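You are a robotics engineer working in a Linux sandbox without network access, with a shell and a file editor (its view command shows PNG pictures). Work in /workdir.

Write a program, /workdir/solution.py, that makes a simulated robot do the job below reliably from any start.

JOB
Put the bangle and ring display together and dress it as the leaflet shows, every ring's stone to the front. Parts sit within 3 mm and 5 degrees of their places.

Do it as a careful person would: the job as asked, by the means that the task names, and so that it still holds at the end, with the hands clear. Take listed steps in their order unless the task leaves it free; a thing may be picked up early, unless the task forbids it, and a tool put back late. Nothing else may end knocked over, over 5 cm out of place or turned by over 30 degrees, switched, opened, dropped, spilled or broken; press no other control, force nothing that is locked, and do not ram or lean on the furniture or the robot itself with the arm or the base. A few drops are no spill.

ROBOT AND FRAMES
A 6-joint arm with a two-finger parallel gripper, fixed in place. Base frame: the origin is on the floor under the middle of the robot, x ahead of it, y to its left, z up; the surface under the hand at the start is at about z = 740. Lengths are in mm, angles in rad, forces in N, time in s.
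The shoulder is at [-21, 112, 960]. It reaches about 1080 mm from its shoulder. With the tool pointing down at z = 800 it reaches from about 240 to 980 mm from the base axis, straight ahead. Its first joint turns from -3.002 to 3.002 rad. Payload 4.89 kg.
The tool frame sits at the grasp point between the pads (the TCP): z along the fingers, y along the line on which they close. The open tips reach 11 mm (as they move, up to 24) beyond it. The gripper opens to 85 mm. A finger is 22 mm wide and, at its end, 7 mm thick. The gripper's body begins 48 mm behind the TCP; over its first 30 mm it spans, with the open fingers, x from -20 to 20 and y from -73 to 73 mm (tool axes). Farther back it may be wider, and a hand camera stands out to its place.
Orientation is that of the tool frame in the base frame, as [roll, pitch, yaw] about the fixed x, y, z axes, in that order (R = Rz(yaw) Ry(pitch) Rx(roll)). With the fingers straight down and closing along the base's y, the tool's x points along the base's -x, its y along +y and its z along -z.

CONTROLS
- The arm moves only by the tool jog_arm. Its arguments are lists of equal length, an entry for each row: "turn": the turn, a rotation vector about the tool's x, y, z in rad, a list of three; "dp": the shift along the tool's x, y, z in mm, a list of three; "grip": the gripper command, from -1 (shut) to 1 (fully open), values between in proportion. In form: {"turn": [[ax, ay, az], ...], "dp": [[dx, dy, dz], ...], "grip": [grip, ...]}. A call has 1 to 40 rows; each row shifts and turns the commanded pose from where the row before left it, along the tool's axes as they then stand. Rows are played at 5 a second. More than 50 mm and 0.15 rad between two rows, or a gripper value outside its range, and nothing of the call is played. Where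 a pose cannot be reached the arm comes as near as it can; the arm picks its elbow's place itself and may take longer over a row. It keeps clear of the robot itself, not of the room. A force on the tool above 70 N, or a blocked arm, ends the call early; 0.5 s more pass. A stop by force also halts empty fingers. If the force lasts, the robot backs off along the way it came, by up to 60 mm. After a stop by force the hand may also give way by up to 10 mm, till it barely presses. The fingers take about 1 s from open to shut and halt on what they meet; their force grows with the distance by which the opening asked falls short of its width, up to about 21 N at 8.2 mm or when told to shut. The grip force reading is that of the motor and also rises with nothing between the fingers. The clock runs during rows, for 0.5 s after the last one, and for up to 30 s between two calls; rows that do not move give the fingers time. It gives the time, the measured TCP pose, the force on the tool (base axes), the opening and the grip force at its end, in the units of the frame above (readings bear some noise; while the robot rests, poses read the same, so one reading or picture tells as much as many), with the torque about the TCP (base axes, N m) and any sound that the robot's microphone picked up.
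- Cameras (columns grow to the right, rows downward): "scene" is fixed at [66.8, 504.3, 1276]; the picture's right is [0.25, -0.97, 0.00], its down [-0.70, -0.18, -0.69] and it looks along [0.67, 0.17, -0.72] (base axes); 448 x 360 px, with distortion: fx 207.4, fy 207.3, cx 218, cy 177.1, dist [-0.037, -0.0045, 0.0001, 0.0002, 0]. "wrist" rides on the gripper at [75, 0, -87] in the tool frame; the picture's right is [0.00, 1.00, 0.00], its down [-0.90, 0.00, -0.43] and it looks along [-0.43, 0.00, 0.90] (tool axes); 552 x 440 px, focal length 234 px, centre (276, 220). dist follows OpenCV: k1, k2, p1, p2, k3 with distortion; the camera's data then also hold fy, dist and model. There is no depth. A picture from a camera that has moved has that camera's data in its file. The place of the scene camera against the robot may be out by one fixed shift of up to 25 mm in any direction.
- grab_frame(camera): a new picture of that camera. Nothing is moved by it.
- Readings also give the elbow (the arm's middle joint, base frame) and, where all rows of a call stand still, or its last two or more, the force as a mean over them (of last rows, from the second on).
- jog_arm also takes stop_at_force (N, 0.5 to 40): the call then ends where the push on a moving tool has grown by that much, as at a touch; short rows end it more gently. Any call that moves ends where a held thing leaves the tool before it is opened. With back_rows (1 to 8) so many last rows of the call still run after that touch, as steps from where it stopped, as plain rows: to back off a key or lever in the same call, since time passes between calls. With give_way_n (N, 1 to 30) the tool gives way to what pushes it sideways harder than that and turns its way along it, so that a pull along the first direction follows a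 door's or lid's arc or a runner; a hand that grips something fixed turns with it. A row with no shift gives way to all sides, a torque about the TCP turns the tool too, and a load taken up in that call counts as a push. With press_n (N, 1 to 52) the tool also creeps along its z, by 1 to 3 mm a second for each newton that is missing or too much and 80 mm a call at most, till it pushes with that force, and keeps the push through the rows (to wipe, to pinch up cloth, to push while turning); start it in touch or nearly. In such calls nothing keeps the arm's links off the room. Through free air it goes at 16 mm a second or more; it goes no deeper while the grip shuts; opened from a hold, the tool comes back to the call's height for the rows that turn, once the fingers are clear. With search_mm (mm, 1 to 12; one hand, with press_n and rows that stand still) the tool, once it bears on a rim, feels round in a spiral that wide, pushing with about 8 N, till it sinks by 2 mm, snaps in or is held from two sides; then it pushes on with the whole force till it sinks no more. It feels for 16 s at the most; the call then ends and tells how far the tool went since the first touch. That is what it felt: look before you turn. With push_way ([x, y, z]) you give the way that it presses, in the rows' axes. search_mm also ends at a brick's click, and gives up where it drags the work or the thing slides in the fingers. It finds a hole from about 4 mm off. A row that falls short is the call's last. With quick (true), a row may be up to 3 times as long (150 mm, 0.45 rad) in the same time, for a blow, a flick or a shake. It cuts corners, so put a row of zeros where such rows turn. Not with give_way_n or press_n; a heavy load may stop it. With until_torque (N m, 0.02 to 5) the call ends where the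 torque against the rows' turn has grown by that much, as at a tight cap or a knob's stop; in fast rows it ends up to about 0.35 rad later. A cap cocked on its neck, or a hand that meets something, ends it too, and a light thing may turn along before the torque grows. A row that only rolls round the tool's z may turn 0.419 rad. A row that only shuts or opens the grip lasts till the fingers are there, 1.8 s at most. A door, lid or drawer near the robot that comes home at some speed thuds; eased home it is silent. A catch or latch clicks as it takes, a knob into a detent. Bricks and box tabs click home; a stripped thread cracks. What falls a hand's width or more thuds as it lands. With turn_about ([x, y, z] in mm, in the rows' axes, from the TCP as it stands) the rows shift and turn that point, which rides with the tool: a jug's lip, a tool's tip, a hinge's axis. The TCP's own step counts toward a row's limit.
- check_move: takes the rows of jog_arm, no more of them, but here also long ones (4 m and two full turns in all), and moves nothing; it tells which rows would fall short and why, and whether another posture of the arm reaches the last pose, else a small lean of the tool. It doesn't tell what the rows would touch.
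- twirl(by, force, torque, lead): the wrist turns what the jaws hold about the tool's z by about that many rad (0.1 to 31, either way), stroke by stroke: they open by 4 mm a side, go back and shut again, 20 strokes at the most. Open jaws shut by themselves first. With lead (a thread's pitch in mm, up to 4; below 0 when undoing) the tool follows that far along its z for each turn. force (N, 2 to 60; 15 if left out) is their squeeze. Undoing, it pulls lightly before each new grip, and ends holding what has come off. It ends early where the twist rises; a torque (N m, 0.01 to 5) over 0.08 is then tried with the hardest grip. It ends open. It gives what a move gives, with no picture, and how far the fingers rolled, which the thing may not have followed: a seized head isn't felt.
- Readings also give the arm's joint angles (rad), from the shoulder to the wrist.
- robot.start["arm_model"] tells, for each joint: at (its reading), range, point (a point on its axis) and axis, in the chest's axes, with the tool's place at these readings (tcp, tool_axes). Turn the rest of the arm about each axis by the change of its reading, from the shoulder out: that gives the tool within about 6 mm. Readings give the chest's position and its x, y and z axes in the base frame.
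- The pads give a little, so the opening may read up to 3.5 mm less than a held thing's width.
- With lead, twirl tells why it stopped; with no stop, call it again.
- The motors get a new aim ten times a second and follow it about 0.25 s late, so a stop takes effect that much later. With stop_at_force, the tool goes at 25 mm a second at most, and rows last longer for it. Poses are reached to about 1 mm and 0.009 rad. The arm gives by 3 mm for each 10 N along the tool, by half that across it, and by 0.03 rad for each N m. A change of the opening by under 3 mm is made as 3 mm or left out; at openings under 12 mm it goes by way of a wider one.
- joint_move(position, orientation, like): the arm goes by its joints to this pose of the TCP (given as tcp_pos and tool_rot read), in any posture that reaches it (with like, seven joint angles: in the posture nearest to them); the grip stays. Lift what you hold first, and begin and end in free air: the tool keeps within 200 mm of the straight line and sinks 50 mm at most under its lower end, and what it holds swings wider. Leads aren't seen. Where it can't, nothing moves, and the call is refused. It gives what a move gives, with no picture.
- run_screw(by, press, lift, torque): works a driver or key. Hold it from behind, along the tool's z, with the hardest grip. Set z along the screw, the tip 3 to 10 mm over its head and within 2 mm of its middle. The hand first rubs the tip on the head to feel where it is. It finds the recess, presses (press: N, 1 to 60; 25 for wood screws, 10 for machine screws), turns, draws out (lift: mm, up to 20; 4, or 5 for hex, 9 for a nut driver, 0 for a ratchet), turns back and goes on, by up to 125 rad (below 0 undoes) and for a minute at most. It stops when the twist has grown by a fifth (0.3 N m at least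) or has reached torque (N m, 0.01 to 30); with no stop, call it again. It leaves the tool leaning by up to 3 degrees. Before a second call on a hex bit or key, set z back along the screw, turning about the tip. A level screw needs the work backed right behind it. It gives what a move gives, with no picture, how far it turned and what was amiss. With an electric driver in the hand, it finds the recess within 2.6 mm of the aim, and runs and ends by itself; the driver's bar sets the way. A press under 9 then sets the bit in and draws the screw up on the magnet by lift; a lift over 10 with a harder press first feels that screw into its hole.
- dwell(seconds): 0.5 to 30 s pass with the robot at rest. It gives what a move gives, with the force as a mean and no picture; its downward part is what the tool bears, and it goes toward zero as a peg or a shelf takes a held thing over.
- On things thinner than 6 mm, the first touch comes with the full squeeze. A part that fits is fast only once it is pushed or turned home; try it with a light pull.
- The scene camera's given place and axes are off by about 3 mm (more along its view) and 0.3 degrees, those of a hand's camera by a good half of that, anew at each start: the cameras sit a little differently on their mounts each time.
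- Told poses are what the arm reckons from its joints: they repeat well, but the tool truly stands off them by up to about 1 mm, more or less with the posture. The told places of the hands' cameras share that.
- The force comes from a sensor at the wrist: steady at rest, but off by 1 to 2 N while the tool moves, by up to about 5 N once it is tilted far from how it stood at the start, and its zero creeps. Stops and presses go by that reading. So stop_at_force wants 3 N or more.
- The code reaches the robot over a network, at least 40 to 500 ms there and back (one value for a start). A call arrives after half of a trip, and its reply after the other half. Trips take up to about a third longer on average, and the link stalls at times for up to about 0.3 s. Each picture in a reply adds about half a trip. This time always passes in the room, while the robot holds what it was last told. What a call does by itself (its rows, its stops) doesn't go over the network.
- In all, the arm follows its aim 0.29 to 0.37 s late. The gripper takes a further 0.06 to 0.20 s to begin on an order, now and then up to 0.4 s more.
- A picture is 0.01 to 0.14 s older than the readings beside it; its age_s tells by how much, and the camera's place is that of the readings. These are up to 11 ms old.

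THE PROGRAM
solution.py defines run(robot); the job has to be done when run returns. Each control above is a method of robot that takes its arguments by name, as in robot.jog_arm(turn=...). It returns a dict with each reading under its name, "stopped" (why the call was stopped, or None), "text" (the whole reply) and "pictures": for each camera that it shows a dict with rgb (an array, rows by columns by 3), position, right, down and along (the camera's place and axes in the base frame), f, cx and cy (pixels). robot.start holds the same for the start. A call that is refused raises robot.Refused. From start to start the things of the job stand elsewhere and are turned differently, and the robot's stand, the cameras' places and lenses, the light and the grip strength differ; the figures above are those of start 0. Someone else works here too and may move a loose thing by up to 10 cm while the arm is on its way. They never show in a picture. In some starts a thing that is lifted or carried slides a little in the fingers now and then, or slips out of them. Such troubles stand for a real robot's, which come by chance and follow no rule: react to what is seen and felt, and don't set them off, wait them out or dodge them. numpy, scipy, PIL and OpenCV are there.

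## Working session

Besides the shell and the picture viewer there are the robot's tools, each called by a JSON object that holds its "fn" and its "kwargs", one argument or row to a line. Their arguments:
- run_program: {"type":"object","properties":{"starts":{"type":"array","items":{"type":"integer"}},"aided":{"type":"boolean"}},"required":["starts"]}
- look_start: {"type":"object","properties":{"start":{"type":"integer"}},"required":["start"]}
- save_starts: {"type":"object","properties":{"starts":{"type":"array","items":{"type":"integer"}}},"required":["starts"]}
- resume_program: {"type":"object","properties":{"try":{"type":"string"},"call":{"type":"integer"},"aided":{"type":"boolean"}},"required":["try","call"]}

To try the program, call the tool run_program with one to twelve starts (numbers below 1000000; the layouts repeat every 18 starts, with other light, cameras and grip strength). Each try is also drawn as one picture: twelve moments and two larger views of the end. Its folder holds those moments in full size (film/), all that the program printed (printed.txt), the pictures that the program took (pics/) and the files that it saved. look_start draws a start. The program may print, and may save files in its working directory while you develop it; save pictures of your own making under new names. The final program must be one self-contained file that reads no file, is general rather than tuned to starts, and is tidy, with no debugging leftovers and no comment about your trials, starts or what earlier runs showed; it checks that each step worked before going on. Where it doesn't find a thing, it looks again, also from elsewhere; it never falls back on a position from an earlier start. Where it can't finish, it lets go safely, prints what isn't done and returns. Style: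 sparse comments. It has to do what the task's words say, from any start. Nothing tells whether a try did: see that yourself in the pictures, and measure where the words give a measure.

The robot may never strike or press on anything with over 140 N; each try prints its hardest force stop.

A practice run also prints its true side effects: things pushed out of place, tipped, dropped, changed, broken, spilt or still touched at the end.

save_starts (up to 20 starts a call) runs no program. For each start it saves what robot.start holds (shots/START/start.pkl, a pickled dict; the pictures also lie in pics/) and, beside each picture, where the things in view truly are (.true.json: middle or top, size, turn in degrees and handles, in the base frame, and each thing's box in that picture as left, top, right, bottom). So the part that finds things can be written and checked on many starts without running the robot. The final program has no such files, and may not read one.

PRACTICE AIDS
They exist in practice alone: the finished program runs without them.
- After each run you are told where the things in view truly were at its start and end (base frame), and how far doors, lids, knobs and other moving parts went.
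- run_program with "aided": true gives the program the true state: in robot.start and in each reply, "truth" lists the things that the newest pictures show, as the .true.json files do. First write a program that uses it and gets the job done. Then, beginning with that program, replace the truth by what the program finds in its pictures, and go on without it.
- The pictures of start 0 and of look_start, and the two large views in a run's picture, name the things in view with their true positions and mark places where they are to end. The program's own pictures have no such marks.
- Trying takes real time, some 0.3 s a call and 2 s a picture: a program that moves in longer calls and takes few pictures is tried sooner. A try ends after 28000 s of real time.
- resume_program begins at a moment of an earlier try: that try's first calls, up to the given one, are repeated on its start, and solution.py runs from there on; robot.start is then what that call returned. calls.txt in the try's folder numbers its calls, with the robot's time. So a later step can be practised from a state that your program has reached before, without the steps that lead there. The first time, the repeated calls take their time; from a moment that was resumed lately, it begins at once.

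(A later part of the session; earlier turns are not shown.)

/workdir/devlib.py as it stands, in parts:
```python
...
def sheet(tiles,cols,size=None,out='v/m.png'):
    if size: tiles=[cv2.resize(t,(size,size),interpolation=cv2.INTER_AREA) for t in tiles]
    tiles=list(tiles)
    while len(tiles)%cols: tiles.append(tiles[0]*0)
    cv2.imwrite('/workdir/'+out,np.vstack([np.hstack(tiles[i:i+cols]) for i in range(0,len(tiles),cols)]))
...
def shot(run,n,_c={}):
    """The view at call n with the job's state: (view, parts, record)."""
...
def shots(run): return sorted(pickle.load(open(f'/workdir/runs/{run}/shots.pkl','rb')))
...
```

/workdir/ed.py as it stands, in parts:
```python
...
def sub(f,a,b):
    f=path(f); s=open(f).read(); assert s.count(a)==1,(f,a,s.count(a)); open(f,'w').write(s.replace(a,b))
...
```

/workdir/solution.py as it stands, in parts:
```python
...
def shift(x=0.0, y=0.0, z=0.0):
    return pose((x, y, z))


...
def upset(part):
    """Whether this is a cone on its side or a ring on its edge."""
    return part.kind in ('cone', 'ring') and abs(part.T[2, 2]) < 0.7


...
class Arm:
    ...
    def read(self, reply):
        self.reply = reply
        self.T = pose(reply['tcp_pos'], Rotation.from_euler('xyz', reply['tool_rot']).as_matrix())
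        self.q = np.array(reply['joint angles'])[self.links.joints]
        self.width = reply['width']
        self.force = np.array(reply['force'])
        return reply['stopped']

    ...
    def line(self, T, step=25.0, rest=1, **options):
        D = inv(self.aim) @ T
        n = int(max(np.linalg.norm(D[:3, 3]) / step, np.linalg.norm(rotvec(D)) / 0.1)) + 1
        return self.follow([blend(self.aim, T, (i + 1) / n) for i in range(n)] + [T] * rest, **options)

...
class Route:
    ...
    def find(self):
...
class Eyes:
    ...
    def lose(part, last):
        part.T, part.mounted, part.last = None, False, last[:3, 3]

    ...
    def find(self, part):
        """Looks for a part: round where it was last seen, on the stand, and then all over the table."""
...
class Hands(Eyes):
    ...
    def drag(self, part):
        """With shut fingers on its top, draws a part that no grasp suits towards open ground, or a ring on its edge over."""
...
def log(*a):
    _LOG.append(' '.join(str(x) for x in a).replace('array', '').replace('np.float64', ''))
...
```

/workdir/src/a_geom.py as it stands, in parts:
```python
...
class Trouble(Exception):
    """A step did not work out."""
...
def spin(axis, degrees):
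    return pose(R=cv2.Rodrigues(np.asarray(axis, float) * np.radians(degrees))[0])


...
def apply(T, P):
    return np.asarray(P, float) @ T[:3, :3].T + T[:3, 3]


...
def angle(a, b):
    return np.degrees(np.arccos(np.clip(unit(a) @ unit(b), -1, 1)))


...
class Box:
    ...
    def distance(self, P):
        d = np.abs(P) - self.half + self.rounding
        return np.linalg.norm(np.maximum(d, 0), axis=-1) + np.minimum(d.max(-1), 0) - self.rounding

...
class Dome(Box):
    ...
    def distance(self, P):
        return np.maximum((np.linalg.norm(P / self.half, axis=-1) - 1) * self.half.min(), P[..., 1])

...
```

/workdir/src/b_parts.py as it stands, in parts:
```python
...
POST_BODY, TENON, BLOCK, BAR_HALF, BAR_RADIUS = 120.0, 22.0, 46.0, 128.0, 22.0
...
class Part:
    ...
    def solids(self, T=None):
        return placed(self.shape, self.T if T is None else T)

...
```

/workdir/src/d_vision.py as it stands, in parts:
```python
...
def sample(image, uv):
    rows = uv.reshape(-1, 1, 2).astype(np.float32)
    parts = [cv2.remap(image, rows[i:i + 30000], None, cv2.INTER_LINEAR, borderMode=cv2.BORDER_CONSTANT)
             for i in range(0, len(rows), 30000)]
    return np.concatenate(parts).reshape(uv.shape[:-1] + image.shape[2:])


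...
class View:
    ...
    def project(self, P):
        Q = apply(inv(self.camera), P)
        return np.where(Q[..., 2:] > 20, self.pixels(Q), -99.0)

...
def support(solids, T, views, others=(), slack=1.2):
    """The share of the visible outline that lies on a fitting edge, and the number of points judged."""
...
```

```bash
cd /workdir && cat src/i_job.py src/j_run.py h_log.py h_full.py h_drop.py
```

```text
# ---------------------------------------------------------------- the job

HOOK = BAR_HALF - 18
LIFTED = BANGLE_BORE - BAR_RADIUS - 1.5

# The measured miss, in mm and degrees, up to which a part is left as it is.
GOOD = {'post': (3, 3.5), 'bar': (3, 3.5), 'cone': (3, 4), 'bangle': (1.7, 3), 'ring': (2.2, 3.5)}


def along_bar(x):
    """The shift that takes a hanging bangle from x to just off the nearer end of the bar."""
    return np.array([np.sign(x) * (BAR_HALF + 22) - x, 0, LIFTED])


class Job(Hands):
    def fit_plugged(self, part):
        lead, force = (PIN_HEIGHT, 15) if part.kind == 'cone' else (TENON, 25)
        way = (lead + 12) * Z
        goal = self.take(part, 'fit', home(part), way, [self.post if part is self.bar else self.board])
        self.lift()
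        for search in (4, 7):
            T = self.carry(goal, way)
            if self.plug(T, lead, force, search):
                self.release(True)
                part.T = self.board.T @ goal
                return
            self.lift(T[2, 3] + way[2] - self.arm.T[2, 3])
        raise Trouble(f'the {part} does not go in')

    def hookable(self, part, x):
        """Whether a bangle fresh from the table can be hung on the bar at x."""
        poses = [self.board.T @ on_bar(x) @ S for S in symmetries('bangle')]
        ways = [self.board.T[:3, :3] @ along_bar(x)]
        return any(self.planner.stance(part, grasp, poses, ways) for grasp in grasps('bangle', part.variant, 'hang'))

    def hang(self, goal, T):
        """Slides the held bangle along the bar to the tool pose T, and lets it down."""
        part, arm = self.held, self.arm
        self.settle(shift(z=LIFTED) @ T, 6)
        self.settle(shift(z=6) @ T)
        arm.line(shift(z=-1) @ T, step=1.5, stop_at_force=3)
        log('  hung', bool(arm.reply['stopped']), (arm.T - T)[:3, 3], arm.force)
        if not self.holding():
            raise Trouble(f'the {part} is not in the fingers')
        self.release(True)
        part.T = self.board.T @ goal

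    def hook(self, part):
        """Hangs a bangle from the table on its own end of the bar, or on the other if that is out of reach."""
        end = np.sign(home(part)[0, 3]) * HOOK
        end = end if self.hookable(part, end) else -end
        goal = self.take(part, 'hang', on_bar(end), along_bar(end), [])
        self.lift()
        self.hang(goal, self.carry(goal, along_bar(end)))

    def slide(self, part):
        """Takes a hanging bangle from above and shifts it by as much as it was seen to be off."""
        seen, place, axis = part.T, self.board.T @ home(part), self.board.T[:3, 0]
        goal = self.pick(part, lambda: self.planner.slide(part, place, LIFTED))
        taken = self.arm.T @ self.hold
        bias = (taken - seen)[:3, 3] @ axis
        T = pose(axis * (bias if abs(bias) < 8 else 0)) @ goal @ inv(self.hold)
        self.lift(LIFTED)
        self.hang(inv(self.board.T) @ goal, T)

    def change_ends(self, part):
        axes, now = self.board.T[:3, :3], inv(self.board.T) @ part.T
        off, way = along_bar(now[0, 3]), along_bar(home(part)[0, 3])
        goal = inv(self.board.T) @ self.pick(part, lambda: self.planner.transfer(
            part, 'fit', [self.board.T @ home(part)], [axes @ way], [], off=axes @ off))
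        self.lift(LIFTED)
        self.settle(pose(axes[:, 0] * off[0]) @ self.arm.aim, 6)
        self.hang(goal, self.carry(goal, way))

    def fit_bangle(self, part):
        if not part.mounted:
            self.hook(part)
        elif (inv(self.board.T) @ part.T)[0, 3] * home(part)[0, 3] > 0:
            self.slide(part)
        else:
            self.change_ends(part)

    def fit_ring(self, part):
        arm, cone = self.arm, self.cones[part.pin]
        lead = BOARD_TOP + CONE_HEIGHTS[cone.variant] + RING_HEIGHT / 2 - home(part)[2, 3]
        way, clear = (lead + 8) * Z, 55 if part.mounted else 25
        goal = self.take(part, 'fit', home(part), way, [cone])
        self.lift(clear)
        T = self.carry(goal, way)
        self.settle(shift(z=lead + 5) @ T)
        arm.line(shift(z=-6) @ T, step=3, stop_at_force=6)
        log('  seated', arm.reply['stopped'], (arm.T - T)[:3, 3], arm.force)
        if (arm.T - T)[2, 3] > 8 or not self.holding():
            raise Trouble(f'the {part} does not go down on its cone')
        self.release(True)

    def miss(self, part, views, needed):
        """How far from its place the views show a part, in mm and degrees; None if they do not show it."""
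        aligned, bearers = [], [self.bar] if part.kind == 'bangle' else self.stand(part)
        for view in views:
            D = self.align(view, part.T[:3, 3], bearers, needed)
            if D is not None:
                aligned.append(copy.copy(view))
                aligned[-1].camera = inv(D) @ view.camera
        if not aligned or not self.sight(part, aligned):
            return None
        seen, place = part.T, most_like(part.T, self.board.T @ home(part), part.kind)
        off = (seen - place)[:3, 3]
        if len(aligned) == 1 and part.kind != 'bangle':
            # One view tells depth badly.
            ray = unit((seen - aligned[0].camera)[:3, 3])
            off = off - 0.7 * (off @ ray) * ray
        round_part = part.kind in ('bangle', 'cone')
        turn = angle(seen[:3, 2], place[:3, 2]) if round_part else np.degrees(np.linalg.norm(rotvec(inv(place) @ seen)))
        log(' MISS', part, (inv(self.board.T) @ seen - home(part))[:3, 3], round(np.linalg.norm(off), 1), round(turn, 1))
        return np.array([np.linalg.norm(off), turn])

    def facing(self, part, unlike):
        """A close picture of a part on the stand, taken from the front where the arm can."""
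        points, square = apply(part.T, part.skin), heading(self.board.T[:3, 1])
        span = 135 + 0.5 * np.linalg.norm(np.ptp(points, axis=0))
        tilts = (10, 0, 25, -10, 40) if part.kind == 'bangle' else (-20, -30, 55, -10, 45, 0, 10)
        for yaws in ([square + 180 + d for d in (0, 15, -15, 30, -30)], range(0, 360, 20)):
            views = self.views_of(points, span, 1, (part,), unlike, yaws=yaws, tilts=tilts)
            if views:
                return views
        return []

    def inspect(self, part, lenience):
        """Tells whether a part that sits on the stand is in its place; a near miss gets a second look."""
        limit = lenience * np.array(GOOD[part.kind])
        for doubt in (False, True):
            if doubt:
                self.measure_stand(part)
            views = []
            for _ in range(2):
                views += self.facing(part, views)
                miss = self.miss(part, views, 0.25 if doubt else 0.45)
                if miss is not None and not 1 < max(miss / limit) < 3:
                    break
            if miss is not None:
                place = most_like(part.T, self.board.T @ home(part), part.kind)
                good = bool(np.all(miss <= limit))
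                if good and part.kind != 'bangle':
                    part.T = place
                elif part.kind == 'ring' and miss[0] < 4:
                    part.T = pose(place[:3, 3], part.T[:3, :3])
                return good
        self.lose(part, part.T)
        raise Trouble(f'the {part} is not seen on the stand')

    def see_to(self, part, lenience=1.0):
        """Fits a part and checks it, as often as it takes within reason; tells whether it was in place already."""
        fit = {'bangle': self.fit_bangle, 'ring': self.fit_ring}.get(part.kind, self.fit_plugged)
        fits = searches = stuck = 0
        for _ in range(20):
            try:
                self.free_hand()
                if part.T is None and searches:
                    self.recount()
                if part.T is None:
                    self.find(part)
                if part.mounted and self.inspect(part, max(lenience, min(0.7 + 0.15 * fits, 1.4))):
                    return fits == 0
                if upset(part) or stuck > 1:
                    stuck = 1
                    (self.right if upset(part) else self.drag)(part)
                    self.lose(part, part.T)
                else:
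                    fit(part)
                    fits, stuck = fits + 1, 0
            except (Trouble, self.robot.Refused) as why:
                print(f'{part}: {why}')
                log('TROUBLE', part, why)
                searches += isinstance(why, NotFound)
                if searches > 2:
                    break
                if isinstance(why, NoPlan) and not part.mounted:
                    stuck += 1
                    if stuck == 1:
                        self.lose(part, part.T)
        raise Trouble(f'the {part} could not be put in its place')

    def steps(self):
        """The parts in the leaflet's order."""
        yield self.post
        yield self.bar
        for step in BANGLE_STEPS:
            # A bangle that has to be hooked on at the other end goes first, while that end is free.
            yield from sorted((self.bangles[c] for c in step),
                              key=lambda part: self.hookable(part, np.sign(home(part)[0, 3]) * HOOK))
        yield from self.cones
        yield from self.rings.values()

    @contextmanager
    def foreseeing(self, part):
        """Has the model show the stand as it will be when this part's turn comes."""
        earlier = {p: p.T for p in self.kit[:self.kit.index(part)]}
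        for p in earlier:
            p.T = self.board.T @ home(p)
        yield
        for p, T in earlier.items():
            p.T = T

    def handy(self, part, T, merit):
        poses = [T @ S for S in symmetries(part.kind)]
        return any(self.planner.stance(part, grasp, poses, [25 * Z], best=merit - grasp.merit)
                   for grasp in grasps(part.kind, part.variant, 'fit'))

    def gather(self, part):
        """Moves a part to a handier place if the stand is going to be in the way of taking it."""
        with self.foreseeing(part):
            if part.T is None or self.handy(part, part.T, -2):
                return
        spots = self.free_spots(part)[:150]
        with self.foreseeing(part):
            spots = list(itertools.islice((T for T in spots if self.handy(part, T, 8)), 12))
        self.relocate(part, spots)

    def build(self):
        self.survey()
        for part in (*self.cones, *self.rings.values()):
            try:
                self.free_hand()
                self.gather(part)
            except (Trouble, self.robot.Refused) as why:
                print(f'{part}: {why}')
        for part in self.steps():
            self.see_to(part)
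            self.done.append(part)
        # The bangles and rings can only be in place if what bears them is, too.
        for _ in range(3):
            if all([self.see_to(part, 1.4) for part in (*self.bangles.values(), *self.rings.values())]):
                break
        self.rise()

    def give_up(self):
        """Lets go of what the hand holds, low over whatever is beneath if it cannot be put down, and draws clear."""
        with suppress(Trouble, self.robot.Refused):
            self.free_hand()
        with suppress(Trouble, self.robot.Refused):
            if self.held is not None:
                self.arm.line(shift(z=TABLE - self.arm.T[2, 3]) @ self.arm.aim, step=5, stop_at_force=4)
                self.release(False)
            self.rise()
        print('Not done:', ', '.join(str(part) for part in self.kit if part not in self.done))


def run(robot):
    job = Job(robot)
    try:
        job.build()
        print('The display is built and dressed.')
    except (Trouble, robot.Refused) as why:
        print(f'Stopping: {why}.')
        job.give_up()


import time as _time
np.set_printoptions(suppress=True, linewidth=220, precision=2)
_T0 = _time.process_time()
_LOG = []
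def log(*a):
    _LOG.append(' '.join(str(x) for x in a).replace('array', '').replace('np.float64', ''))
def flush_log():
    open('log.txt', 'w').write('\n'.join(_LOG) + f'\ncpu {_time.process_time() - _T0:.0f}\n')

import pickle as _pickle
NAMES={'jade':'green','gilt':'gilt','carnelian':'red','lapis':'blue'}
class Spy:
    """Records the state of the job at each picture."""
    def __init__(self, robot):
        self._r = robot; self.start = robot.start; self.Refused = robot.Refused; self.truth = robot.start.get('truth'); self.n = 0
        self.job = None; self.shots = {}; self.all_truth = {}
    def __getattr__(self, name):
        def call(**k):
            r = getattr(self._r, name)(**k)
            self.n += 1
            if name == 'grab_frame':
                J = self.job
                self.truth = r.get('truth'); _LOG.append(f'#{self.n}')
                for t in self.truth or []: self.all_truth[t['name']] = t
                self.shots[self.n] = dict(tool=J.arm.T, width=J.arm.width, fix=J.fix, grey=J.grey, truth=self.truth, hold=J.hold, time=J.arm.reply['time_s'],
                    held=None if J.held is None else J.room.parts.index(J.held), parts=[(p.T, p.mounted) for p in J.room.parts],
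                    grasp=None if J.grasp is None else dict(J.grasp.__dict__), grip=J.arm.grip, aim=J.arm.aim, done=[J.kit.index(p) for p in J.done], ground=J.room.ground, front=J.front, walls=J.room.walls)
            elif name == 'check_move': pass
            elif r['stopped'] and 'as much as was asked' not in r['stopped'] and 'it sank' not in r['stopped'] or 'short' in r['text'] or 'reach' in r['text']:
                log('   REPLY', self.n, r['text'][:260].replace('\n', ' | '))
            elif r.get('sound') or 'heard' in r['text'] or 'sound' in r['text']:
                log('   SOUND', r.get('sound'), r['text'][-200:])
            return r
        return call
    def save(self):
        _pickle.dump(self.shots, open('shots.pkl', 'wb'))

def true_of(truth, part):
    name = {'post': 'square post', 'bar': 'bangle bar', 'board': 'display board'}.get(part.kind)
    if part.kind == 'bangle': name = {v: k for k, v in NAMES.items()}[part.variant] + ' bangle'
    if part.kind == 'cone': name = part.variant + ' ring cone'
    if part.kind == 'ring': name = part.variant + ' enamel ring'
    c = [t for t in truth or [] if t['name'] == name]
    if part.T is not None: c.sort(key=lambda t: np.linalg.norm(np.array(t['centre']) - part.T[:3, 3]))
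    return c[0] if c else None

def mid(part):
    return np.array({'cone': (0, 0, CONE_HEIGHTS.get(part.variant, 0) / 2), 'ring': (0, -3.9, 0)}.get(part.kind, (0, 0, 0)), float)

def final(J):
    truth = (J.robot._r.grab_frame(camera='scene').get('truth') or []) + (J.robot.truth or [])
    b = true_of(truth, J.board)
    if not b: return
    B = flat(*b['centre'][:2], b['yaw']); out = []
    for p in J.kit:
        t = true_of(truth, p)
        if t:
            e = apply(inv(B), t['centre']) - apply(home(p), mid(p)); yaw = (t['yaw'] - b['yaw'] + 180) % 360 - 180
            if p.kind != 'ring': yaw = (yaw + 45) % 90 - 45
            out.append('%s(%.1f %.1f %.1f%s t%d)' % (str(p)[:2] + p.kind[0], *e, '' if p.kind == 'cone' else ' y%d' % yaw, t['tilt']))
    log('FINAL board', (inv(B) @ J.board.T)[:2, 3], ' '.join(out))

class Logged(Job):
    def feel_hold(self, view, fresh=False):
        Job.feel_hold(self, view, fresh)
        p = self.held; p.T = self.arm.T @ self.hold; t = true_of(self.robot.truth, p); p.T = None
        if t: log(' HELD', p, apply(inv(self.arm.T), t['centre']) - apply(self.hold, mid(p)), apply(inv(self.arm.T), t['centre']) - apply(inv(self.grasp.shut), mid(p)), t['tilt'])

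    def miss(self, part, views, needed):
        m = Job.miss(self, part, views, needed)
        t = true_of(self.robot.truth, part)
        if t: log(' TRUE', part, apply(inv(self.board.T), t['centre']) - apply(home(part), mid(part)), round((t['yaw'] - heading(self.board.T[:3, 0]) + 180) % 360 - 180, 1), t.get('tilt'))
        return m

def harness(robot, cls, body):
    import traceback
    robot = Spy(robot)
    J = robot.job = cls(robot)
    try:
        body(J)
    except Exception:
        print(traceback.format_exc()[-600:])
    try: final(J)
    except Exception: print(traceback.format_exc()[-300:])
    flush_log(); robot.save()

def _body(J):
    try:
        J.build()
        print('done', J.arm.reply['time_s'])
    except (Trouble, J.robot.Refused) as why:
        print(f'Stopping: {why}.')
        J.give_up()

def run(robot):
    harness(robot, Logged, _body)

import random as _random
class Dropper(Logged):
    """Lets each part slip once, somewhere along a carry."""
    def __init__(self, robot):
        Logged.__init__(self, robot)
        self.rand, self.dropped, self.watch = _random.Random(SEED + int(robot.start['tcp_pos'][0] * 10)), [], None
        arm, plain = self.arm, self.arm.follow
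        def follow(poses, **options):
            p = self.held
            if p is not None and p.kind in KINDS and self.dropped.count(p) < TIMES and not (self.watch is p and self.arm.reply['time_s'] < self.safe) and len(poses) > 9 and not options and arm.grip < -0.9:
                self.dropped.append(p); self.watch = p; self.safe = 0
                k = min(self.rand.randrange(2, min(len(poses) - 3, LATEST)), 36); rows = arm.rows(poses[:k + 3])
                rows['grip'][k:] = [min((arm.width + 14) / 42.5 - 1, 1)] * 3
                arm.read(self.robot.jog_arm(**rows)); arm.aim = arm.T; arm.jaws(0)
                log('DROP', p, k, len(poses), poses[k][:3, 3].round(), 'call', self.robot.n)
                return 'the held thing left the tool'
            return plain(poses, **options)
        arm.follow = follow
    def find(self, part):
        t0 = self.arm.reply['time_s']
        try: Logged.find(self, part)
        finally:
            t = true_of(self.robot.truth, part)
            est = None if part.T is None else apply(part.T, mid(part))
            log('FOUND', part, 'dt', round(self.arm.reply['time_s'] - t0), 'true', t and (t['centre'], t['tilt']), 'est', None if est is None else (est.round(), round(angle(part.T[:3, 2], Z)), part.mounted), 'call', self.robot.n)
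    def see_to(self, part, lenience=1.0):
        if part.kind == STOP: raise Trouble('enough')
        if lenience > 1: return True
        try: return Logged.see_to(self, part, lenience)
        except Trouble as why:
            log('FAILED', why, 'call', self.robot.n)
            if part.kind in ('post', 'bar'): raise
            if part.kind == 'cone': self.rings = {c: r for c, r in self.rings.items() if r.pin != part.pin}
            else: self.skip = getattr(self, 'skip', []) + [part]
            return True

def run(robot):
    globals()['print'] = lambda *a: ':' in str(a[0]) and not str(a[0]).startswith(('Trace', 'Stop')) and 'Error' not in str(a[0]) or __import__('builtins').print(*a)
    harness(robot, Dropper, _body)
```

```bash
cd /workdir && cat x_seat.py mkresume.py devlib.py ed.py lg.sh brief.py drops.py; ls runs | tail -30; cat shots/0/pics/000_scene.true.json | head -c 1500
```

```text
def experiment(J):
    arm, part = J.arm, J.rings['purple']
    cone = J.cones[part.pin]
    lead = BOARD_TOP + CONE_HEIGHTS[cone.variant] + RING_HEIGHT / 2 - home(part)[2, 3]
    way = (lead + 8) * Z
    B = J.board.T[:3, :3]
    goal = home(part)
    def tilt():
        p = part.T
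        if p is None: part.T = arm.T @ J.hold
        t = true_of(J.robot.truth, part); part.T = p
        return t and t['tilt']
    out = []
    for off in OFFS:
        for variant in VARIANTS:
            try:
                if J.held is None:
                    J.relocate(part, J.free_spots(part)[:6])
                    goal = J.take(part, 'fit', home(part), way, [cone]); J.lift(25)
                T = J.carry(goal, way); t0 = tilt()
                T = pose(B @ (*off, 0)) @ T
                J.settle(shift(z=lead + 5) @ T); F0 = arm.force
                note = ''
                if variant == 0:
                    arm.line(shift(z=-6) @ T, step=3, stop_at_force=6)
                elif variant == 1:
                    arm.line(shift(z=9) @ T, step=4, stop_at_force=4)
                    arm.line(shift(z=-3) @ T, step=0.8, stop_at_force=3)
                elif variant == 2:
                    arm.line(shift(z=4) @ T, step=3, stop_at_force=3)
                elif variant == 3:
                    arm.line(shift(z=12) @ T, step=4, stop_at_force=4)
                    arm.line(shift(z=-1) @ T, step=1, give_way_n=1.5)
                elif variant == 4:
                    arm.line(shift(z=10) @ T, step=4, stop_at_force=4)
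                    arm.follow([arm.aim] * 3); F0 = arm.force
                    for z in (7, 5, 3, 1.5, 0, -1.5):
                        arm.line(shift(z=z) @ T, step=1, rest=3)
                        F = B.T @ (arm.force - F0); note += str(F.round(1))
                        T = pose(B @ (F * (1, 1, 0)) * 0.2) @ T
                        if F[2] > 3: break
                e, F = B.T @ (arm.T - T)[:3, 3], B.T @ (arm.force - F0)
                J.look(); t1 = tilt()
                J.release(True); t2 = tilt(); n = J.robot.n
                v = J.facing(part, [])
                sq = heading(J.board.T[:3, 1])
                v += J.views_of(apply(part.T, part.skin), 150, 1, (part,), v, yaws=[sq + s * d for s in (1, -1) for d in (90, 105, 120)], tilts=(-20, -30, 55, -10, 45, 0))
                log('TRIAL', variant, off, 'tilt', t0, t1, t2, 'e', e.round(1), 'F', F.round(1), n, J.robot.n, note)
                part.T = J.board.T @ most_like(inv(J.board.T) @ part.T, home(part), 'ring')
            except (Trouble, J.robot.Refused) as why:
                log('TRIAL', variant, off, 'trouble', why)
                J.free_hand()
                if part.T is None: J.find(part)
"""mkresume.py RUN N 'body': solution.py that resumes at picture call N."""
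import sys,pickle,base64,glob,numpy as np
from util import start
run,n,body=sys.argv[1],int(sys.argv[2]),sys.argv[3]
S=pickle.load(open(f'runs/{run}/shots.pkl','rb')); r=dict(S[n]); r.pop('truth'); r['n']=n
s=int(run.split('start')[1]); r['model']=start(s%18)['arm_model']
def plain(o):
    if isinstance(o,np.ndarray): return o.tolist()
    if isinstance(o,dict): return {k:plain(v) for k,v in o.items()}
    if isinstance(o,(list,tuple)): return [plain(v) for v in o]
    return o.item() if isinstance(o,np.generic) else o
src=''.join(open(f).read() for f in sorted(glob.glob('src/*.py'))+['h_log.py'])
src+=f'''
_R={plain(r)!r}
def run(robot):
    A=lambda v:None if v is None else np.array(v)
    robot.start.setdefault('arm_model',_R['model'])
    def body(J):
        J.robot.n=_R['n']
        for p,(T,m) in zip(J.room.parts,_R['parts']): p.T,p.mounted=A(T),m
        J.fix,J.grey,J.hold=A(_R['fix']),A(_R['grey']),A(_R['hold'])
        J.room.mark_ground()
        J.front=A(_R.get('front',shift(-900).dot(spin(Z,180)))); J.room.walls=[A(w) for w in _R.get('walls',[])]
        if _R.get('ground'): J.room.ground=np.float32(_R['ground'])
        if _R.get('grasp'):
            J.grasp=Grasp(np.eye(4),0,10,0); J.grasp.__dict__.update({{k:A(v) if isinstance(v,list) else v for k,v in _R['grasp'].items()}})
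        if _R['held'] is not None: J.held=J.room.parts[_R['held']]; J.held.T=None; J.arm.grip=-1.0
        J.arm.grip=_R.get('grip',J.arm.grip)
        J.done=[J.kit[i] for i in _R.get('done',[])]
        J.chart=Chart([],J.board.T[:3,3],620,5); J.bare=np.full(J.chart.xy.shape[:2],99,np.float32)
        {body}
    harness(robot,Logged,body)
'''
open('solution.py','w').write(src)
from util import *
import glob,re,os,time
for f in sorted(glob.glob('/workdir/src/*.py')): exec(compile(open(f).read(),f,'exec'))
NAMES={'jade':'green','gilt':'gilt','carnelian':'red','lapis':'blue'}
def true_part(t):
    n=t['name'];c=t['centre'];y=t['yaw']
    if n=='display board': return Part('board',None,flat(c[0],c[1],y))
    if n=='square post': return Part('post',None,flat(c[0],c[1],y,14)@spin(X,90))
    if n=='bangle bar': return Part('bar',None,flat(c[0],c[1],y,23))
    if n.endswith(' bangle'): return Part('bangle',NAMES[n.split()[0]],flat(c[0],c[1],y,7.5))
    if n.endswith('cone'): return Part('cone',n.split()[0],flat(c[0],c[1],y))
    if n.endswith('enamel ring'): return Part('ring',n.split()[0],flat(c[0],c[1],y,4.5)@shift(y=3.9))
def true_parts(s): return [p for p in map(true_part,truth(s%18)) if p]
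def pics(run,cam='wrist'): return [load(f) for f in sorted(glob.glob(f'/workdir/runs/{run}/pics/*{cam}.png'))]
MOUNT=pose((75,0,-87),Rotation.from_matrix(np.array([[0,1,0],[-0.9026,0,-0.4305],[-0.4305,0,0.9026]]).T).as_matrix())
def views_of(ps,width=85,grey=None,mount=None):
    grey=table_grey(ps[:5]) if grey is None else grey
    out=[]
    for p in ps:
        C=pose(p['position'],Rotation.from_matrix(np.array([p['right'],p['down'],p['along']]).T).as_matrix())
        out.append(View(p,grey,C@inv(MOUNT if mount is None else mount),width))
    return out
def mount_of(s):
    d=start(s);p=d['pictures']['wrist']
    return inv(pose(d['tcp_pos'],Rotation.from_euler('xyz',d['tool_rot']).as_matrix()))@pose(p['position'],Rotation.from_matrix(np.array([p['right'],p['down'],p['along']]).T).as_matrix())
def draw(view,items,k=3,others=(),masked=True):
    im=cv2.resize(view.rgb[:,:,::-1].astype(np.uint8),None,fx=k,fy=k,interpolation=cv2.INTER_CUBIC)
    for solids,T in items:
        C=inv(view.camera)@T
        for s,P,N in outline(view,solids,C,others):
            uv=view.pixels(apply(C,P)); o,w=edges(view,s.colour,uv,N,2)
            for q,oo,ww in zip(uv,o,w):
                cv2.circle(im,tuple(np.round((q+.5)*k-.5).astype(int).tolist()),1,(0,255,0) if ww>.4 and abs(oo)<1.2 else (0,0,255),-1 if k>2 else 0)
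    return im
def log(*a): print(*a)
def montage(run,idx=None,cols=5,f=.6,out='v/m.png'):
    fs=sorted(glob.glob(f'/workdir/runs/{run}/pics/*wrist.png'))
    fs=fs if idx is None else [fs[i] for i in idx]
    t=[]
    for x in fs:
        im=cv2.resize(cv2.imread(x),None,fx=f,fy=f,interpolation=cv2.INTER_AREA if f<1 else cv2.INTER_CUBIC); cv2.putText(im,os.path.basename(x)[:-10],(3,14),0,.5,(0,255,255),1); t.append(im)
    while len(t)%cols: t.append(t[0]*0)
    cv2.imwrite('/workdir/'+out,np.vstack([np.hstack(t[i:i+cols]) for i in range(0,len(t),cols)]))
def replay(run):
    s=int(run.split('start')[1]); ps=pics(run); grey=table_grey(ps[1:5]); V=views_of(ps,85,grey,mount_of(s%18) if s<18 else None)
    parts=true_parts(s); b=parts[0]
    mv=lambda x:b.T@nudge(np.array([x[0],x[1],0,0,0,x[2]]))
    x=solve(lambda x:[(v,b.shape,inv(v.told@nudge(x[3:]))@mv(x)) for v in V[1:9]],(10,10,10,2.5,2.5,2.5,.25,.25,.25),(5,3,2,2),[q for p in parts[1:] for q in p.solids()])
    for v in V: v.camera=v.told@nudge(x[3:])
    b.T=mv(x)
    return V,parts
def crop(v,P,r,k,items=None,others=()):
    uv=v.project(P[None])[0]; im=draw(v,items or [],k,others); im=cv2.copyMakeBorder(im,r*k,r*k,r*k,r*k,0)
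    x,y=(uv*k).astype(int)+r*k
    return im[y-r*k:y+r*k,x-r*k:x+r*k]
def sheet(tiles,cols,size=None,out='v/m.png'):
    if size: tiles=[cv2.resize(t,(size,size),interpolation=cv2.INTER_AREA) for t in tiles]
    tiles=list(tiles)
    while len(tiles)%cols: tiles.append(tiles[0]*0)
    cv2.imwrite('/workdir/'+out,np.vstack([np.hstack(tiles[i:i+cols]) for i in range(0,len(tiles),cols)]))
import pickle
def shot(run,n,_c={}):
    """The view at call n with the job's state: (view, parts, record)."""
    if run not in _c: _c[run]=pickle.load(open(f'/workdir/runs/{run}/shots.pkl','rb'))
    r=_c[run][n]; p=load(sorted(glob.glob(f'/workdir/runs/{run}/pics/*_wrist.png'),key=lambda f:int(os.path.basename(f).split('_')[0]))[1+sorted(_c[run]).index(n)])
    last=_c[run][max(_c[run])]
    v=View(p,last['grey'],r['tool'],r['width']); v.camera=v.told@last['fix']
    parts=[Part(k) for k in ('leaflet','board','post','bar')]+[Part('bangle',c) for s in BANGLE_STEPS for c in s]+[Part('cone',s,pin=i) for i,s in enumerate(CONE_ROW)]+[Part('ring',c,pin=i) for i,c in enumerate(RING_ROW)]
    for q,(T,m) in zip(parts,r['parts']): q.T,q.mounted=T,m
    if r['held'] is not None: parts[r['held']].T=r['tool']@r['hold']
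    return v,parts,r
def shots(run): return sorted(pickle.load(open(f'/workdir/runs/{run}/shots.pkl','rb')))
def overlay(run,n,k=2,only=None):
    v,ps,r=shot(run,n); ps=[p for p in ps[1:] if p.T is not None]
    im=cv2.resize(v.rgb[:,:,::-1].astype(np.uint8),None,fx=k,fy=k,interpolation=cv2.INTER_CUBIC)
    for p in ps:
        C=inv(v.camera)@p.T
        for s,P,N in outline(v,p.shape,C,[x for q in ps if q is not p for x in q.solids()]):
            uv=v.pixels(apply(C,P)); o,w=edges(v,s.colour,uv,N,2)
            for q,oo,ww in zip(uv,o,w): cv2.circle(im,tuple(np.round((q+.5)*k-.5).astype(int).tolist()),1,(0,255,0) if ww>.4 and abs(oo)<1.2 else (0,0,255),-1 if k>2 else 0)
    cv2.putText(im,str(n),(5,20),0,.7,(0,255,255),2)
    return im
def grid(ims,cols,w=None,out='v/m.png'):
    if w: ims=[cv2.resize(i,(w,int(i.shape[0]*w/i.shape[1])),interpolation=cv2.INTER_AREA) for i in ims]
    sheet(ims,cols,None,out)
class _Fake:
    Refused=ValueError
    def __init__(s,n): s.start=start(n%18)
def job_at(run,n):
    """A Job with the state at picture n (no robot)."""
    v,parts,r=shot(run,n); k=int(run.split('start')[1]); J=Job(_Fake(k))
    for p,q in zip(J.room.parts,parts): p.T,p.mounted=q.T,q.mounted
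    J.room.ground=r['ground']; J.room.walls=r.get('walls') or pickle.load(open('walls.pkl','rb')).get(k%18,[]); J.front=r.get('front',shift(-900)@spin(Z,180)); J.fix=r['fix']; J.grey=r['grey']
    J.arm.T=J.arm.aim=r['tool']; J.arm.q=J.arm.links.inverse(r['tool'],0); J.arm.width=r['width']
    if r['held'] is not None:
        J.held=J.room.parts[r['held']]; J.held.T=None; J.hold=r['hold']; J.grasp=Grasp.__new__(Grasp); J.grasp.__dict__.update(r['grasp'])
    return J,v,r
def path(f): return '/workdir/'+f if '.' in f else '/workdir/src/'+f+'.py'
def sub(f,a,b):
    f=path(f); s=open(f).read(); assert s.count(a)==1,(f,a,s.count(a)); open(f,'w').write(s.replace(a,b))
def swap(f,a,b,new):
    """replaces the text from a up to (not including) b"""
    f=path(f); s=open(f).read(); i=s.index(a); j=s.index(b,i+1) if b else len(s); open(f,'w').write(s[:i]+new+s[j:])
#!/bin/bash
grep -v candidates runs/$1/log.txt | tr '\n' '|' | sed 's/|#/ #/g' | tr '|' '\n' | sed -E 's/\[ +/[/g; s/ +\]/]/g; s/  +/ /g' | cut -c1-${2:-150}
"""brief.py RUN..: the odd lines of a log."""
import sys,re,glob,numpy as np
def nums(s): return [float(x) for x in re.findall(r'-?\d+\.?\d*(?:e-?\d+)?',s)]
for pat in sys.argv[1:]:
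  for d in sorted(glob.glob(f'/workdir/runs/{pat}*')):
    try: L=open(d+'/log.txt').read().split('\n')
    except OSError: print(d,'no log'); continue
    print('==',d.split('/')[-1],open(d+'/printed.txt').read().strip().split('\n')[-1][:100]); n='';picks=[];c={'stand':0,'search':0}
    for l in L:
        l=re.sub(r'\s+',' ',l.replace('[ ','[').replace('[ ','[')).strip(); w=l.split(' ')[0]
        if w.startswith('#'): n=w; continue
        show=w in('TROUBLE','SOUND','FIND','BARRED','FINAL','take') or w=='REPLY' and 'left the' not in l and 'width: 0.0' not in l
        if w=='pick': picks.append(' '.join(l.split(' ')[1:3]))
        if w in c: c[w]+=1
        if w=='hold': show=not re.search(r' w [\d.]+ 0 ',l)
        if w=='HELD': v=nums(l); show=np.linalg.norm(v[:3])>2.6 or np.linalg.norm(v[3:6])>3.5
        if w=='MISS': v=nums(l); show=2.1<v[-2]<10 or v[-1]>2.5
        if w=='released': v=nums(l); show=v[0]>0.35
        if w=='align': v=nums(l); show=v[0]<0.45
        if w=='stand': show='[[' in l and False
        if show: print(' ',n,l[:700 if w=='FINAL' else 170])
    print('  picks',len(picks),c)
import sys,glob,re
for pat in sys.argv[1:]:
  for d in sorted(glob.glob(f'/workdir/runs/{pat}*')):
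    print('==',d.split('/')[-1],open(d+'/printed.txt').read().strip().split('\n')[-1][:100]); k=0
    for l in open(d+'/log.txt'):
        l=re.sub(r'\s+',' ',l.replace('[ ','[').replace('[ ','[')).strip().replace('.0,','').replace('.0]',']').replace('. ',' ').replace('.]',']'); w=l.split(' ')[0]
        if w in('FOUND','shove','examine') or w=='TROUBLE' and 'left the tool' not in l and 'its edge' not in l or w=='take' and 'True' in l:
            k+=1
            if k<9: print(' ',l[:130])
        elif w=='DROP': print(l[:70]); k=0
        elif w in('FAILED','FINAL'): print(l[:600]); k=5
017_start4
018_start0
018_start7
019_start1
019_start4
019_start5
020_start1
020_start11
020_start14
020_start6
020_start8
020_start9
021_start11
021_start15
021_start16
021_start17
021_start9
022_start0
022_start11
022_start2
022_start3
022_start9
023_start3
024_start10
024_start7
025_start10
025_start7
026_start1
026_start12
026_start13
{"time_s": 0.0, "things": [{"name": "display board", "centre": [330.0, 456.0, 761.0], "size": [300.0, 170.0, 43.0], "yaw": -138.0, "tilt": 0, "foot_top_z": [740.0, 783.0], "box": [210, 197, 334, 330]}, {"name": "square post", "centre": [317.0, 760.0, 754.0], "size": [28.0, 28.0, 164.0], "yaw": 48.0, "tilt": 90, "foot_top_z": [740.0, 768.0], "box": [126, 214, 183, 248]}, {"name": "bangle bar", "centre": [393.0, 778.0, 763.0], "size": [256.0, 46.0, 46.0], "yaw": -46.0, "tilt": 0, "foot_top_z": [740.0, 786.0], "box": [117, 185, 201, 231]}, {"name": "jade bangle", "centre": [552.0, 451.0, 747.0], "size": [74.0, 74.0, 15.0], "yaw": -50.0, "tilt": 0, "foot_top_z": [740.0, 755.0], "box": [261, 182, 284, 201]}, {"name": "gilt bangle", "centre": [711.0, 245.0, 747.0], "size": [74.0, 74.0, 15.0], "yaw": -64.0, "tilt": 0, "foot_top_z": [740.0, 755.0], "box": [320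, 162, 342, 178]}, {"name": "carnelian bangle", "centre": [773.0, 343.0, 747.0], "size": [74.0, 74.0, 15.0], "yaw": -38.0, "tilt": 0, "foot_top_z": [740.0, 755.0], "box": [293, 148, 314, 163]}, {"name": "lapis bangle", "centre": [677.0, 413.0, 747.0], "size": [74.0, 74.0, 15.0], "yaw": -65.0, "tilt": 0, "foot_top_z": [740.0, 755.0], "box": [275, 160, 295, 176]}, {"name": "short ring cone", "centre": [227.0, 537.0, 766.0], "size": [30.0, 31.0, 52.0], "yaw": -99.0, "tilt": 0, "foot_top_z": [740.0, 792.0], "box": [218, 277, 231, 292]}, {"name": "orange enamel ring", "centre": [535.0, 131.0, 744.0], "size": [23.0, 31.0, 9.0], "yaw":
```

```bash
cd /workdir && python - <<'E'
from ed import *
sub('x_seat.py',"""                e, F =""","""                elif variant == 5:
                    arm.line(shift(z=-6) @ T, step=3, stop_at_force=6); note = str((B.T @ (arm.force - F0)).round(1)) + str((arm.T - T)[2, 3].round(1))
                    arm.line(shift(z=-1.5) @ arm.aim)
                elif variant == 6:
                    arm.line(shift(z=2.5) @ T, step=3, stop_at_force=4)
                elif variant == 7:
                    arm.line(shift(z=-6) @ T, step=3, stop_at_force=6); note = str((B.T @ (arm.force - F0)).round(1)) + str((arm.T - T)[2, 3].round(1))
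                    arm.line(shift(z=-3) @ arm.aim)
                e, F =""")
E
python mkresume.py 022_start3 426 'experiment(J)' && (cat x_seat.py; echo "OFFS=[(0,0),(1.2,0),(0,1.2),(-1.2,0),(0,-1.2)]; VARIANTS=(0,5,7,6)") >> solution.py && python -c "import ast;ast.parse(open('solution.py').read())" && tail -3 solution.py; grep TRIAL runs/023_start3/log.txt | cut -c1-150; ls runs/023_start3
```

```text
                J.free_hand()
                if part.T is None: J.find(part)
OFFS=[(0,0),(1.2,0),(0,1.2),(-1.2,0),(0,-1.2)]; VARIANTS=(0,5,7,6)
TRIAL 0 (0, 0) tilt 2 2 5 e [ 0.2 -0.1  1.1] F [-0.2  0.6  0.3] 434 438 
TRIAL 1 (0, 0) tilt 0 0 2 e [0.3 0.1 0.9] F [ 0.1 -0.1 -0.2] 473 477 
TRIAL 2 (0, 0) tilt 2 2 2 e [0.1 0.5 3.6] F [ 0.4 -0.7 -0.2] 511 515 
TRIAL 3 (0, 0) trouble the arm was stopped: stopped in row 14: the held thing left the tool; the commanded pose is now the measured one
TRIAL 4 (0, 0) trouble no grasp suits the purple ring
TRIAL 0 (0, 1.2) trouble no grasp suits the purple ring
TRIAL 1 (0, 1.2) trouble no grasp suits the purple ring
TRIAL 2 (0, 1.2) trouble no grasp suits the purple ring
TRIAL 3 (0, 1.2) trouble no grasp suits the purple ring
TRIAL 4 (0, 1.2) trouble no grasp suits the purple ring
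TRIAL 0 (0, -1.2) trouble no grasp suits the purple ring
TRIAL 1 (0, -1.2) trouble no grasp suits the purple ring
TRIAL 2 (0, -1.2) trouble no grasp suits the purple ring
TRIAL 3 (0, -1.2) trouble no grasp suits the purple ring
TRIAL 4 (0, -1.2) trouble no grasp suits the purple ring
TRIAL 0 (1.2, 0) trouble no grasp suits the purple ring
TRIAL 1 (1.2, 0) trouble no grasp suits the purple ring
TRIAL 2 (1.2, 0) trouble no grasp suits the purple ring
TRIAL 3 (1.2, 0) trouble no grasp suits the purple ring
TRIAL 4 (1.2, 0) trouble no grasp suits the purple ring
calls.txt
film
film.png
log.txt
pics
printed.txt
shots.pkl
solution.py
```

```bash
cd /workdir && python - <<'E'
from ed import *
sub('x_seat.py',"""                if part.T is None: J.find(part)""","""                if isinstance(why, NoPlan) or part.T is not None and upset(part):
                    J.drag(part); J.lose(part, part.T); log('TRIAL dragged', J.robot.n)
                if part.T is None: J.find(part)""")
E
python mkresume.py 022_start3 426 'experiment(J)' && (cat x_seat.py; echo "OFFS=[(0,0),(1.2,0),(0,1.2),(-1.2,0),(0,-1.2)]; VARIANTS=(5,7,6,0)") >> solution.py && python -c "import ast;ast.parse(open('solution.py').read())" && tail -3 solution.py
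```

```text
                    J.drag(part); J.lose(part, part.T); log('TRIAL dragged', J.robot.n)
                if part.T is None: J.find(part)
OFFS=[(0,0),(1.2,0),(0,1.2),(-1.2,0),(0,-1.2)]; VARIANTS=(5,7,6,0)
```

{"fn": "resume_program", "kwargs": {
  "try": "022_start3",
  "call": 426,
  "aided": true
}}

```text
start 3: the program ran to its end; ended at 2419 s after 745 calls; force stops 0; side effects: none; picture: runs/027_start3/film.png
truly, at the start (base frame, mm): display board middle [423.0, 440.0, 761.0], turned -45.0 degrees; square post middle [249.0, 699.0, 754.0], turned 30.0 degrees; bangle bar middle [534.0, 633.0, 763.0], turned -84.0 degrees; jade bangle middle [686.0, 375.0, 747.0], turned -54.0 degrees; gilt bangle middle [693.0, 212.0, 747.0], turned -62.0 degrees; carnelian bangle middle [762.0, 295.0, 747.0], turned -43.0 degrees; lapis bangle middle [614.0, 282.0, 747.0], turned -57.0 degrees; short ring cone middle [336.0, 256.0, 766.0], turned 74.0 degrees; orange enamel ring middle [702.0, 103.0, 744.0], turned -4.0 degrees; medium ring cone middle [398.0, 814.0, 774.0], turned 97.0 degrees; blue enamel ring middle [397.0, 205.0, 744.0], turned -99.0 degrees; tall ring cone middle [71.0, 627.0, 782.0], turned 111.0 degrees; purple enamel ring middle [608.0, 507.0, 744.0], turned 138.0 degrees; medium ring cone middle [266.0, 558.0, 774.0], turned -28.0 degrees; green enamel ring middle [509.0, 209.0, 744.0], turned -63.0 degrees; short ring cone middle [191.0, 490.0, 766.0], turned 104.0 degrees
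truly, at the end (base frame, mm): display board middle [421.0, 440.0, 761.0], turned -44.0 degrees; square post middle [456.0, 476.0, 830.0], turned 136.0 degrees; bangle bar middle [457.0, 476.0, 913.0], turned -44.0 degrees; jade bangle middle [387.0, 542.0, 903.0], turned 46.0 degrees; gilt bangle middle [416.0, 514.0, 903.0], turned -134.0 degrees; carnelian bangle middle [496.0, 438.0, 902.0], turned -134.0 degrees; lapis bangle middle [527.0, 408.0, 903.0], turned 46.0 degrees; short ring cone middle [308.0, 484.0, 796.0], turned 134.0 degrees; orange enamel ring middle [305.0, 481.0, 804.0], turned -44.0 degrees; medium ring cone middle [428.0, 366.0, 804.0], turned 52.0 degrees; tall ring cone middle [388.0, 406.0, 812.0], turned 2.0 degrees; purple enamel ring middle [248.0, 556.0, 744.0], turned -90.0 degrees; medium ring cone middle [348.0, 445.0, 804.0], turned 179.0 degrees; green enamel ring middle [509.0, 209.0, 744.0], turned -63.0 degrees; short ring cone middle [468.0, 328.0, 796.0], turned -57.0 degrees; pink enamel ring middle [539.0, 140.0, 744.0], turned -5.0 degrees
```

```bash
cd /workdir; grep -E "TRIAL|shove|FIND" runs/027_start3/log.txt | cut -c1-170; cat runs/027_start3/printed.txt | tail
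```

```text
TRIAL 5 (0, 0) tilt 2 2 4 e [ 0.2 -0.1  1. ] F [-0.4 -0.1  2.4] 435 439 [-0.4  0.3  0.2]1.2
TRIAL 7 (0, 0) tilt 0 0 1 e [ 0.3 -0.2  0.9] F [ 0.3 -1.9  7.9] 475 479 [0.1 0.1 0.5]1.1
TRIAL 6 (0, 0) tilt 2 2 1 e [-0.1  0.4  1.9] F [-0.2 -0.5  0.4] 514 518 
TRIAL 0 (0, 0) trouble the arm was stopped: stopped in row 13: the held thing left the tool; the commanded pose is now the measured one
FIND purple ring [301.71 531.41 941.87]
TRIAL 5 (1.2, 0) tilt 0 0 1 e [-0.2 -0.4  1. ] F [-0.4 -0.4  2.2] 595 599 [-0.4  0.1 -0.3]1.0
TRIAL 7 (1.2, 0) trouble the arm was stopped: stopped in row 4: the held thing left the tool; the commanded pose is now the measured one
FIND purple ring [389.74 406.95 924.04]
TRIAL 6 (1.2, 0) tilt 0 0 5 e [-0.2 -1.2  2.5] F [-0.1 -0.1 -0.5] 655 659 
TRIAL 0 (1.2, 0) tilt 0 0 2 e [-0.5  0.2  1.3] F [-0.7 -0.4  0.1] 694 698 
TRIAL 5 (0, 1.2) tilt 0 0 2 e [-0.  -0.1  1.3] F [ 0.  -1.5  5.1] 734 738 [ 0.2 -0.6  1.2]1.5
TRIAL 7 (0, 1.2) tilt 0 0 2 e [-0.2 -0.4  1.2] F [-0.6 -2.1  7.2] 774 778 [-0.5 -0.6  0.9]1.5
TRIAL 6 (0, 1.2) tilt 0 0 3 e [-0.3  0.6  2.6] F [-0.2 -0.5  0.7] 813 817 
TRIAL 0 (0, 1.2) tilt 0 0 3 e [ 0.1 -0.7  1.2] F [ 0.1 -0.1  1. ] 852 856 
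TRIAL 5 (-1.2, 0) tilt 0 0 1 e [-0.  -0.4  0.5] F [ 0.4 -0.4  2.9] 892 896 [ 0.1 -0.4  0.7]0.5
TRIAL 7 (-1.2, 0) trouble the arm was stopped: stopped in row 12: the held thing left the tool; the commanded pose is now the measured one
FIND purple ring [284.17 548.64 941.23]
TRIAL 6 (-1.2, 0) tilt 180 180 177 e [0.4 0.3 1.5] F [ 0.1 -0.   0.1] 970 974 
TRIAL 0 (-1.2, 0) tilt 180 180 178 e [0.4 0.1 0.7] F [0.  0.  0.3] 1009 1013 
TRIAL 5 (0, -1.2) tilt 180 180 180 e [-0.2  0.1  0.6] F [-0.2 -0.5  2.9] 1049 1053 [0.2 0.1 0.3]0.7
TRIAL 7 (0, -1.2) tilt 180 179 179 e [-0.3  0.6  0.2] F [-0.2 -1.8  7.5] 1089 1093 [-0.4 -0.2  0.4]0.3
TRIAL 6 (0, -1.2) tilt 176 176 174 e [-0.4 -0.   3.1] F [0.  0.  0.3] 1128 1132 
TRIAL 0 (0, -1.2) trouble the arm was stopped: stopped in row 5: the held thing left the tool; the commanded pose is now the measured one
FIND purple ring [226.35 605.26 885.57]
```

```bash
cd /workdir && PYTHONPATH=. python - <<'E'
from ed import *
sub('i_job',"""            raise Trouble(f'the {part} does not go down on its cone')
""","""            raise Trouble(f'the {part} does not go down on its cone')
        # A light press wedges the ring level, so that its stone does not tip it.
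        arm.line(shift(z=-2.4) @ arm.aim)
""")
E
cat > t_mort.py <<'E'
from devlib import *
import sys
def faces(v,T,others):
    out=[]
    for roll in (0,90,270):
        F=T@spin(X,roll)@shift(z=BLOCK/2)
        ray=v.camera[:3,3]-F[:3,3]; a=angle(ray,F[:3,2]); d=np.linalg.norm(ray)
        if a>68 or d>420: continue
        g=np.linspace(-23,23,46); P=apply(F,np.stack([*np.meshgrid(g,g),np.zeros((46,46))],-1))
        uv=v.project(P)
        if sample(v.open,uv).min()<.9: continue
        rays=F[:3,3]+ray*np.linspace(.02,.9,40)[:,None]
        if distance(others,rays).min()<12: continue
        out.append((roll,a,d,sample(v.rgb,uv),sample(v.light,uv)))
    return out
tiles=[]
for run in sys.argv[1:]:
    k=0
    for n in shots(run):
        v,ps,r=shot(run,n); b=ps[3]
        if b.T is None or b.mounted or r['held']==3 or n<60: continue
        oth=[s for p in ps if p is not b and p.T is not None for s in p.solids()]
        sh,c=support(b.shape,b.T,[v],oth,2)
        if sh<.45: continue
        for roll,a,d,rgb,L in faces(v,b.T,oth):
            c=np.median(L[18:28,18:28]); m=np.ones((46,46),bool); m[10:36,10:36]=0; m[:4]=m[-4:]=0; m[:,:4]=m[:,-4:]=0; f=np.median(L[m])
            t=cv2.resize(rgb[:,:,::-1].astype(np.uint8),(92,92)); t=cv2.copyMakeBorder(t,0,26,0,2,0)
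            cv2.putText(t,f'{n} r{roll} a{a:.0f}',(1,102),0,.33,(0,255,255),1); cv2.putText(t,f'{f-c:.2f} d{d:.0f}',(1,114),0,.33,(0,255,255),1); tiles.append(t)
print(len(tiles)); sheet(tiles[::len(tiles)//98+1],14)
E
python t_mort.py 026_start1 026_start12 026_start13
```

```text
204
```

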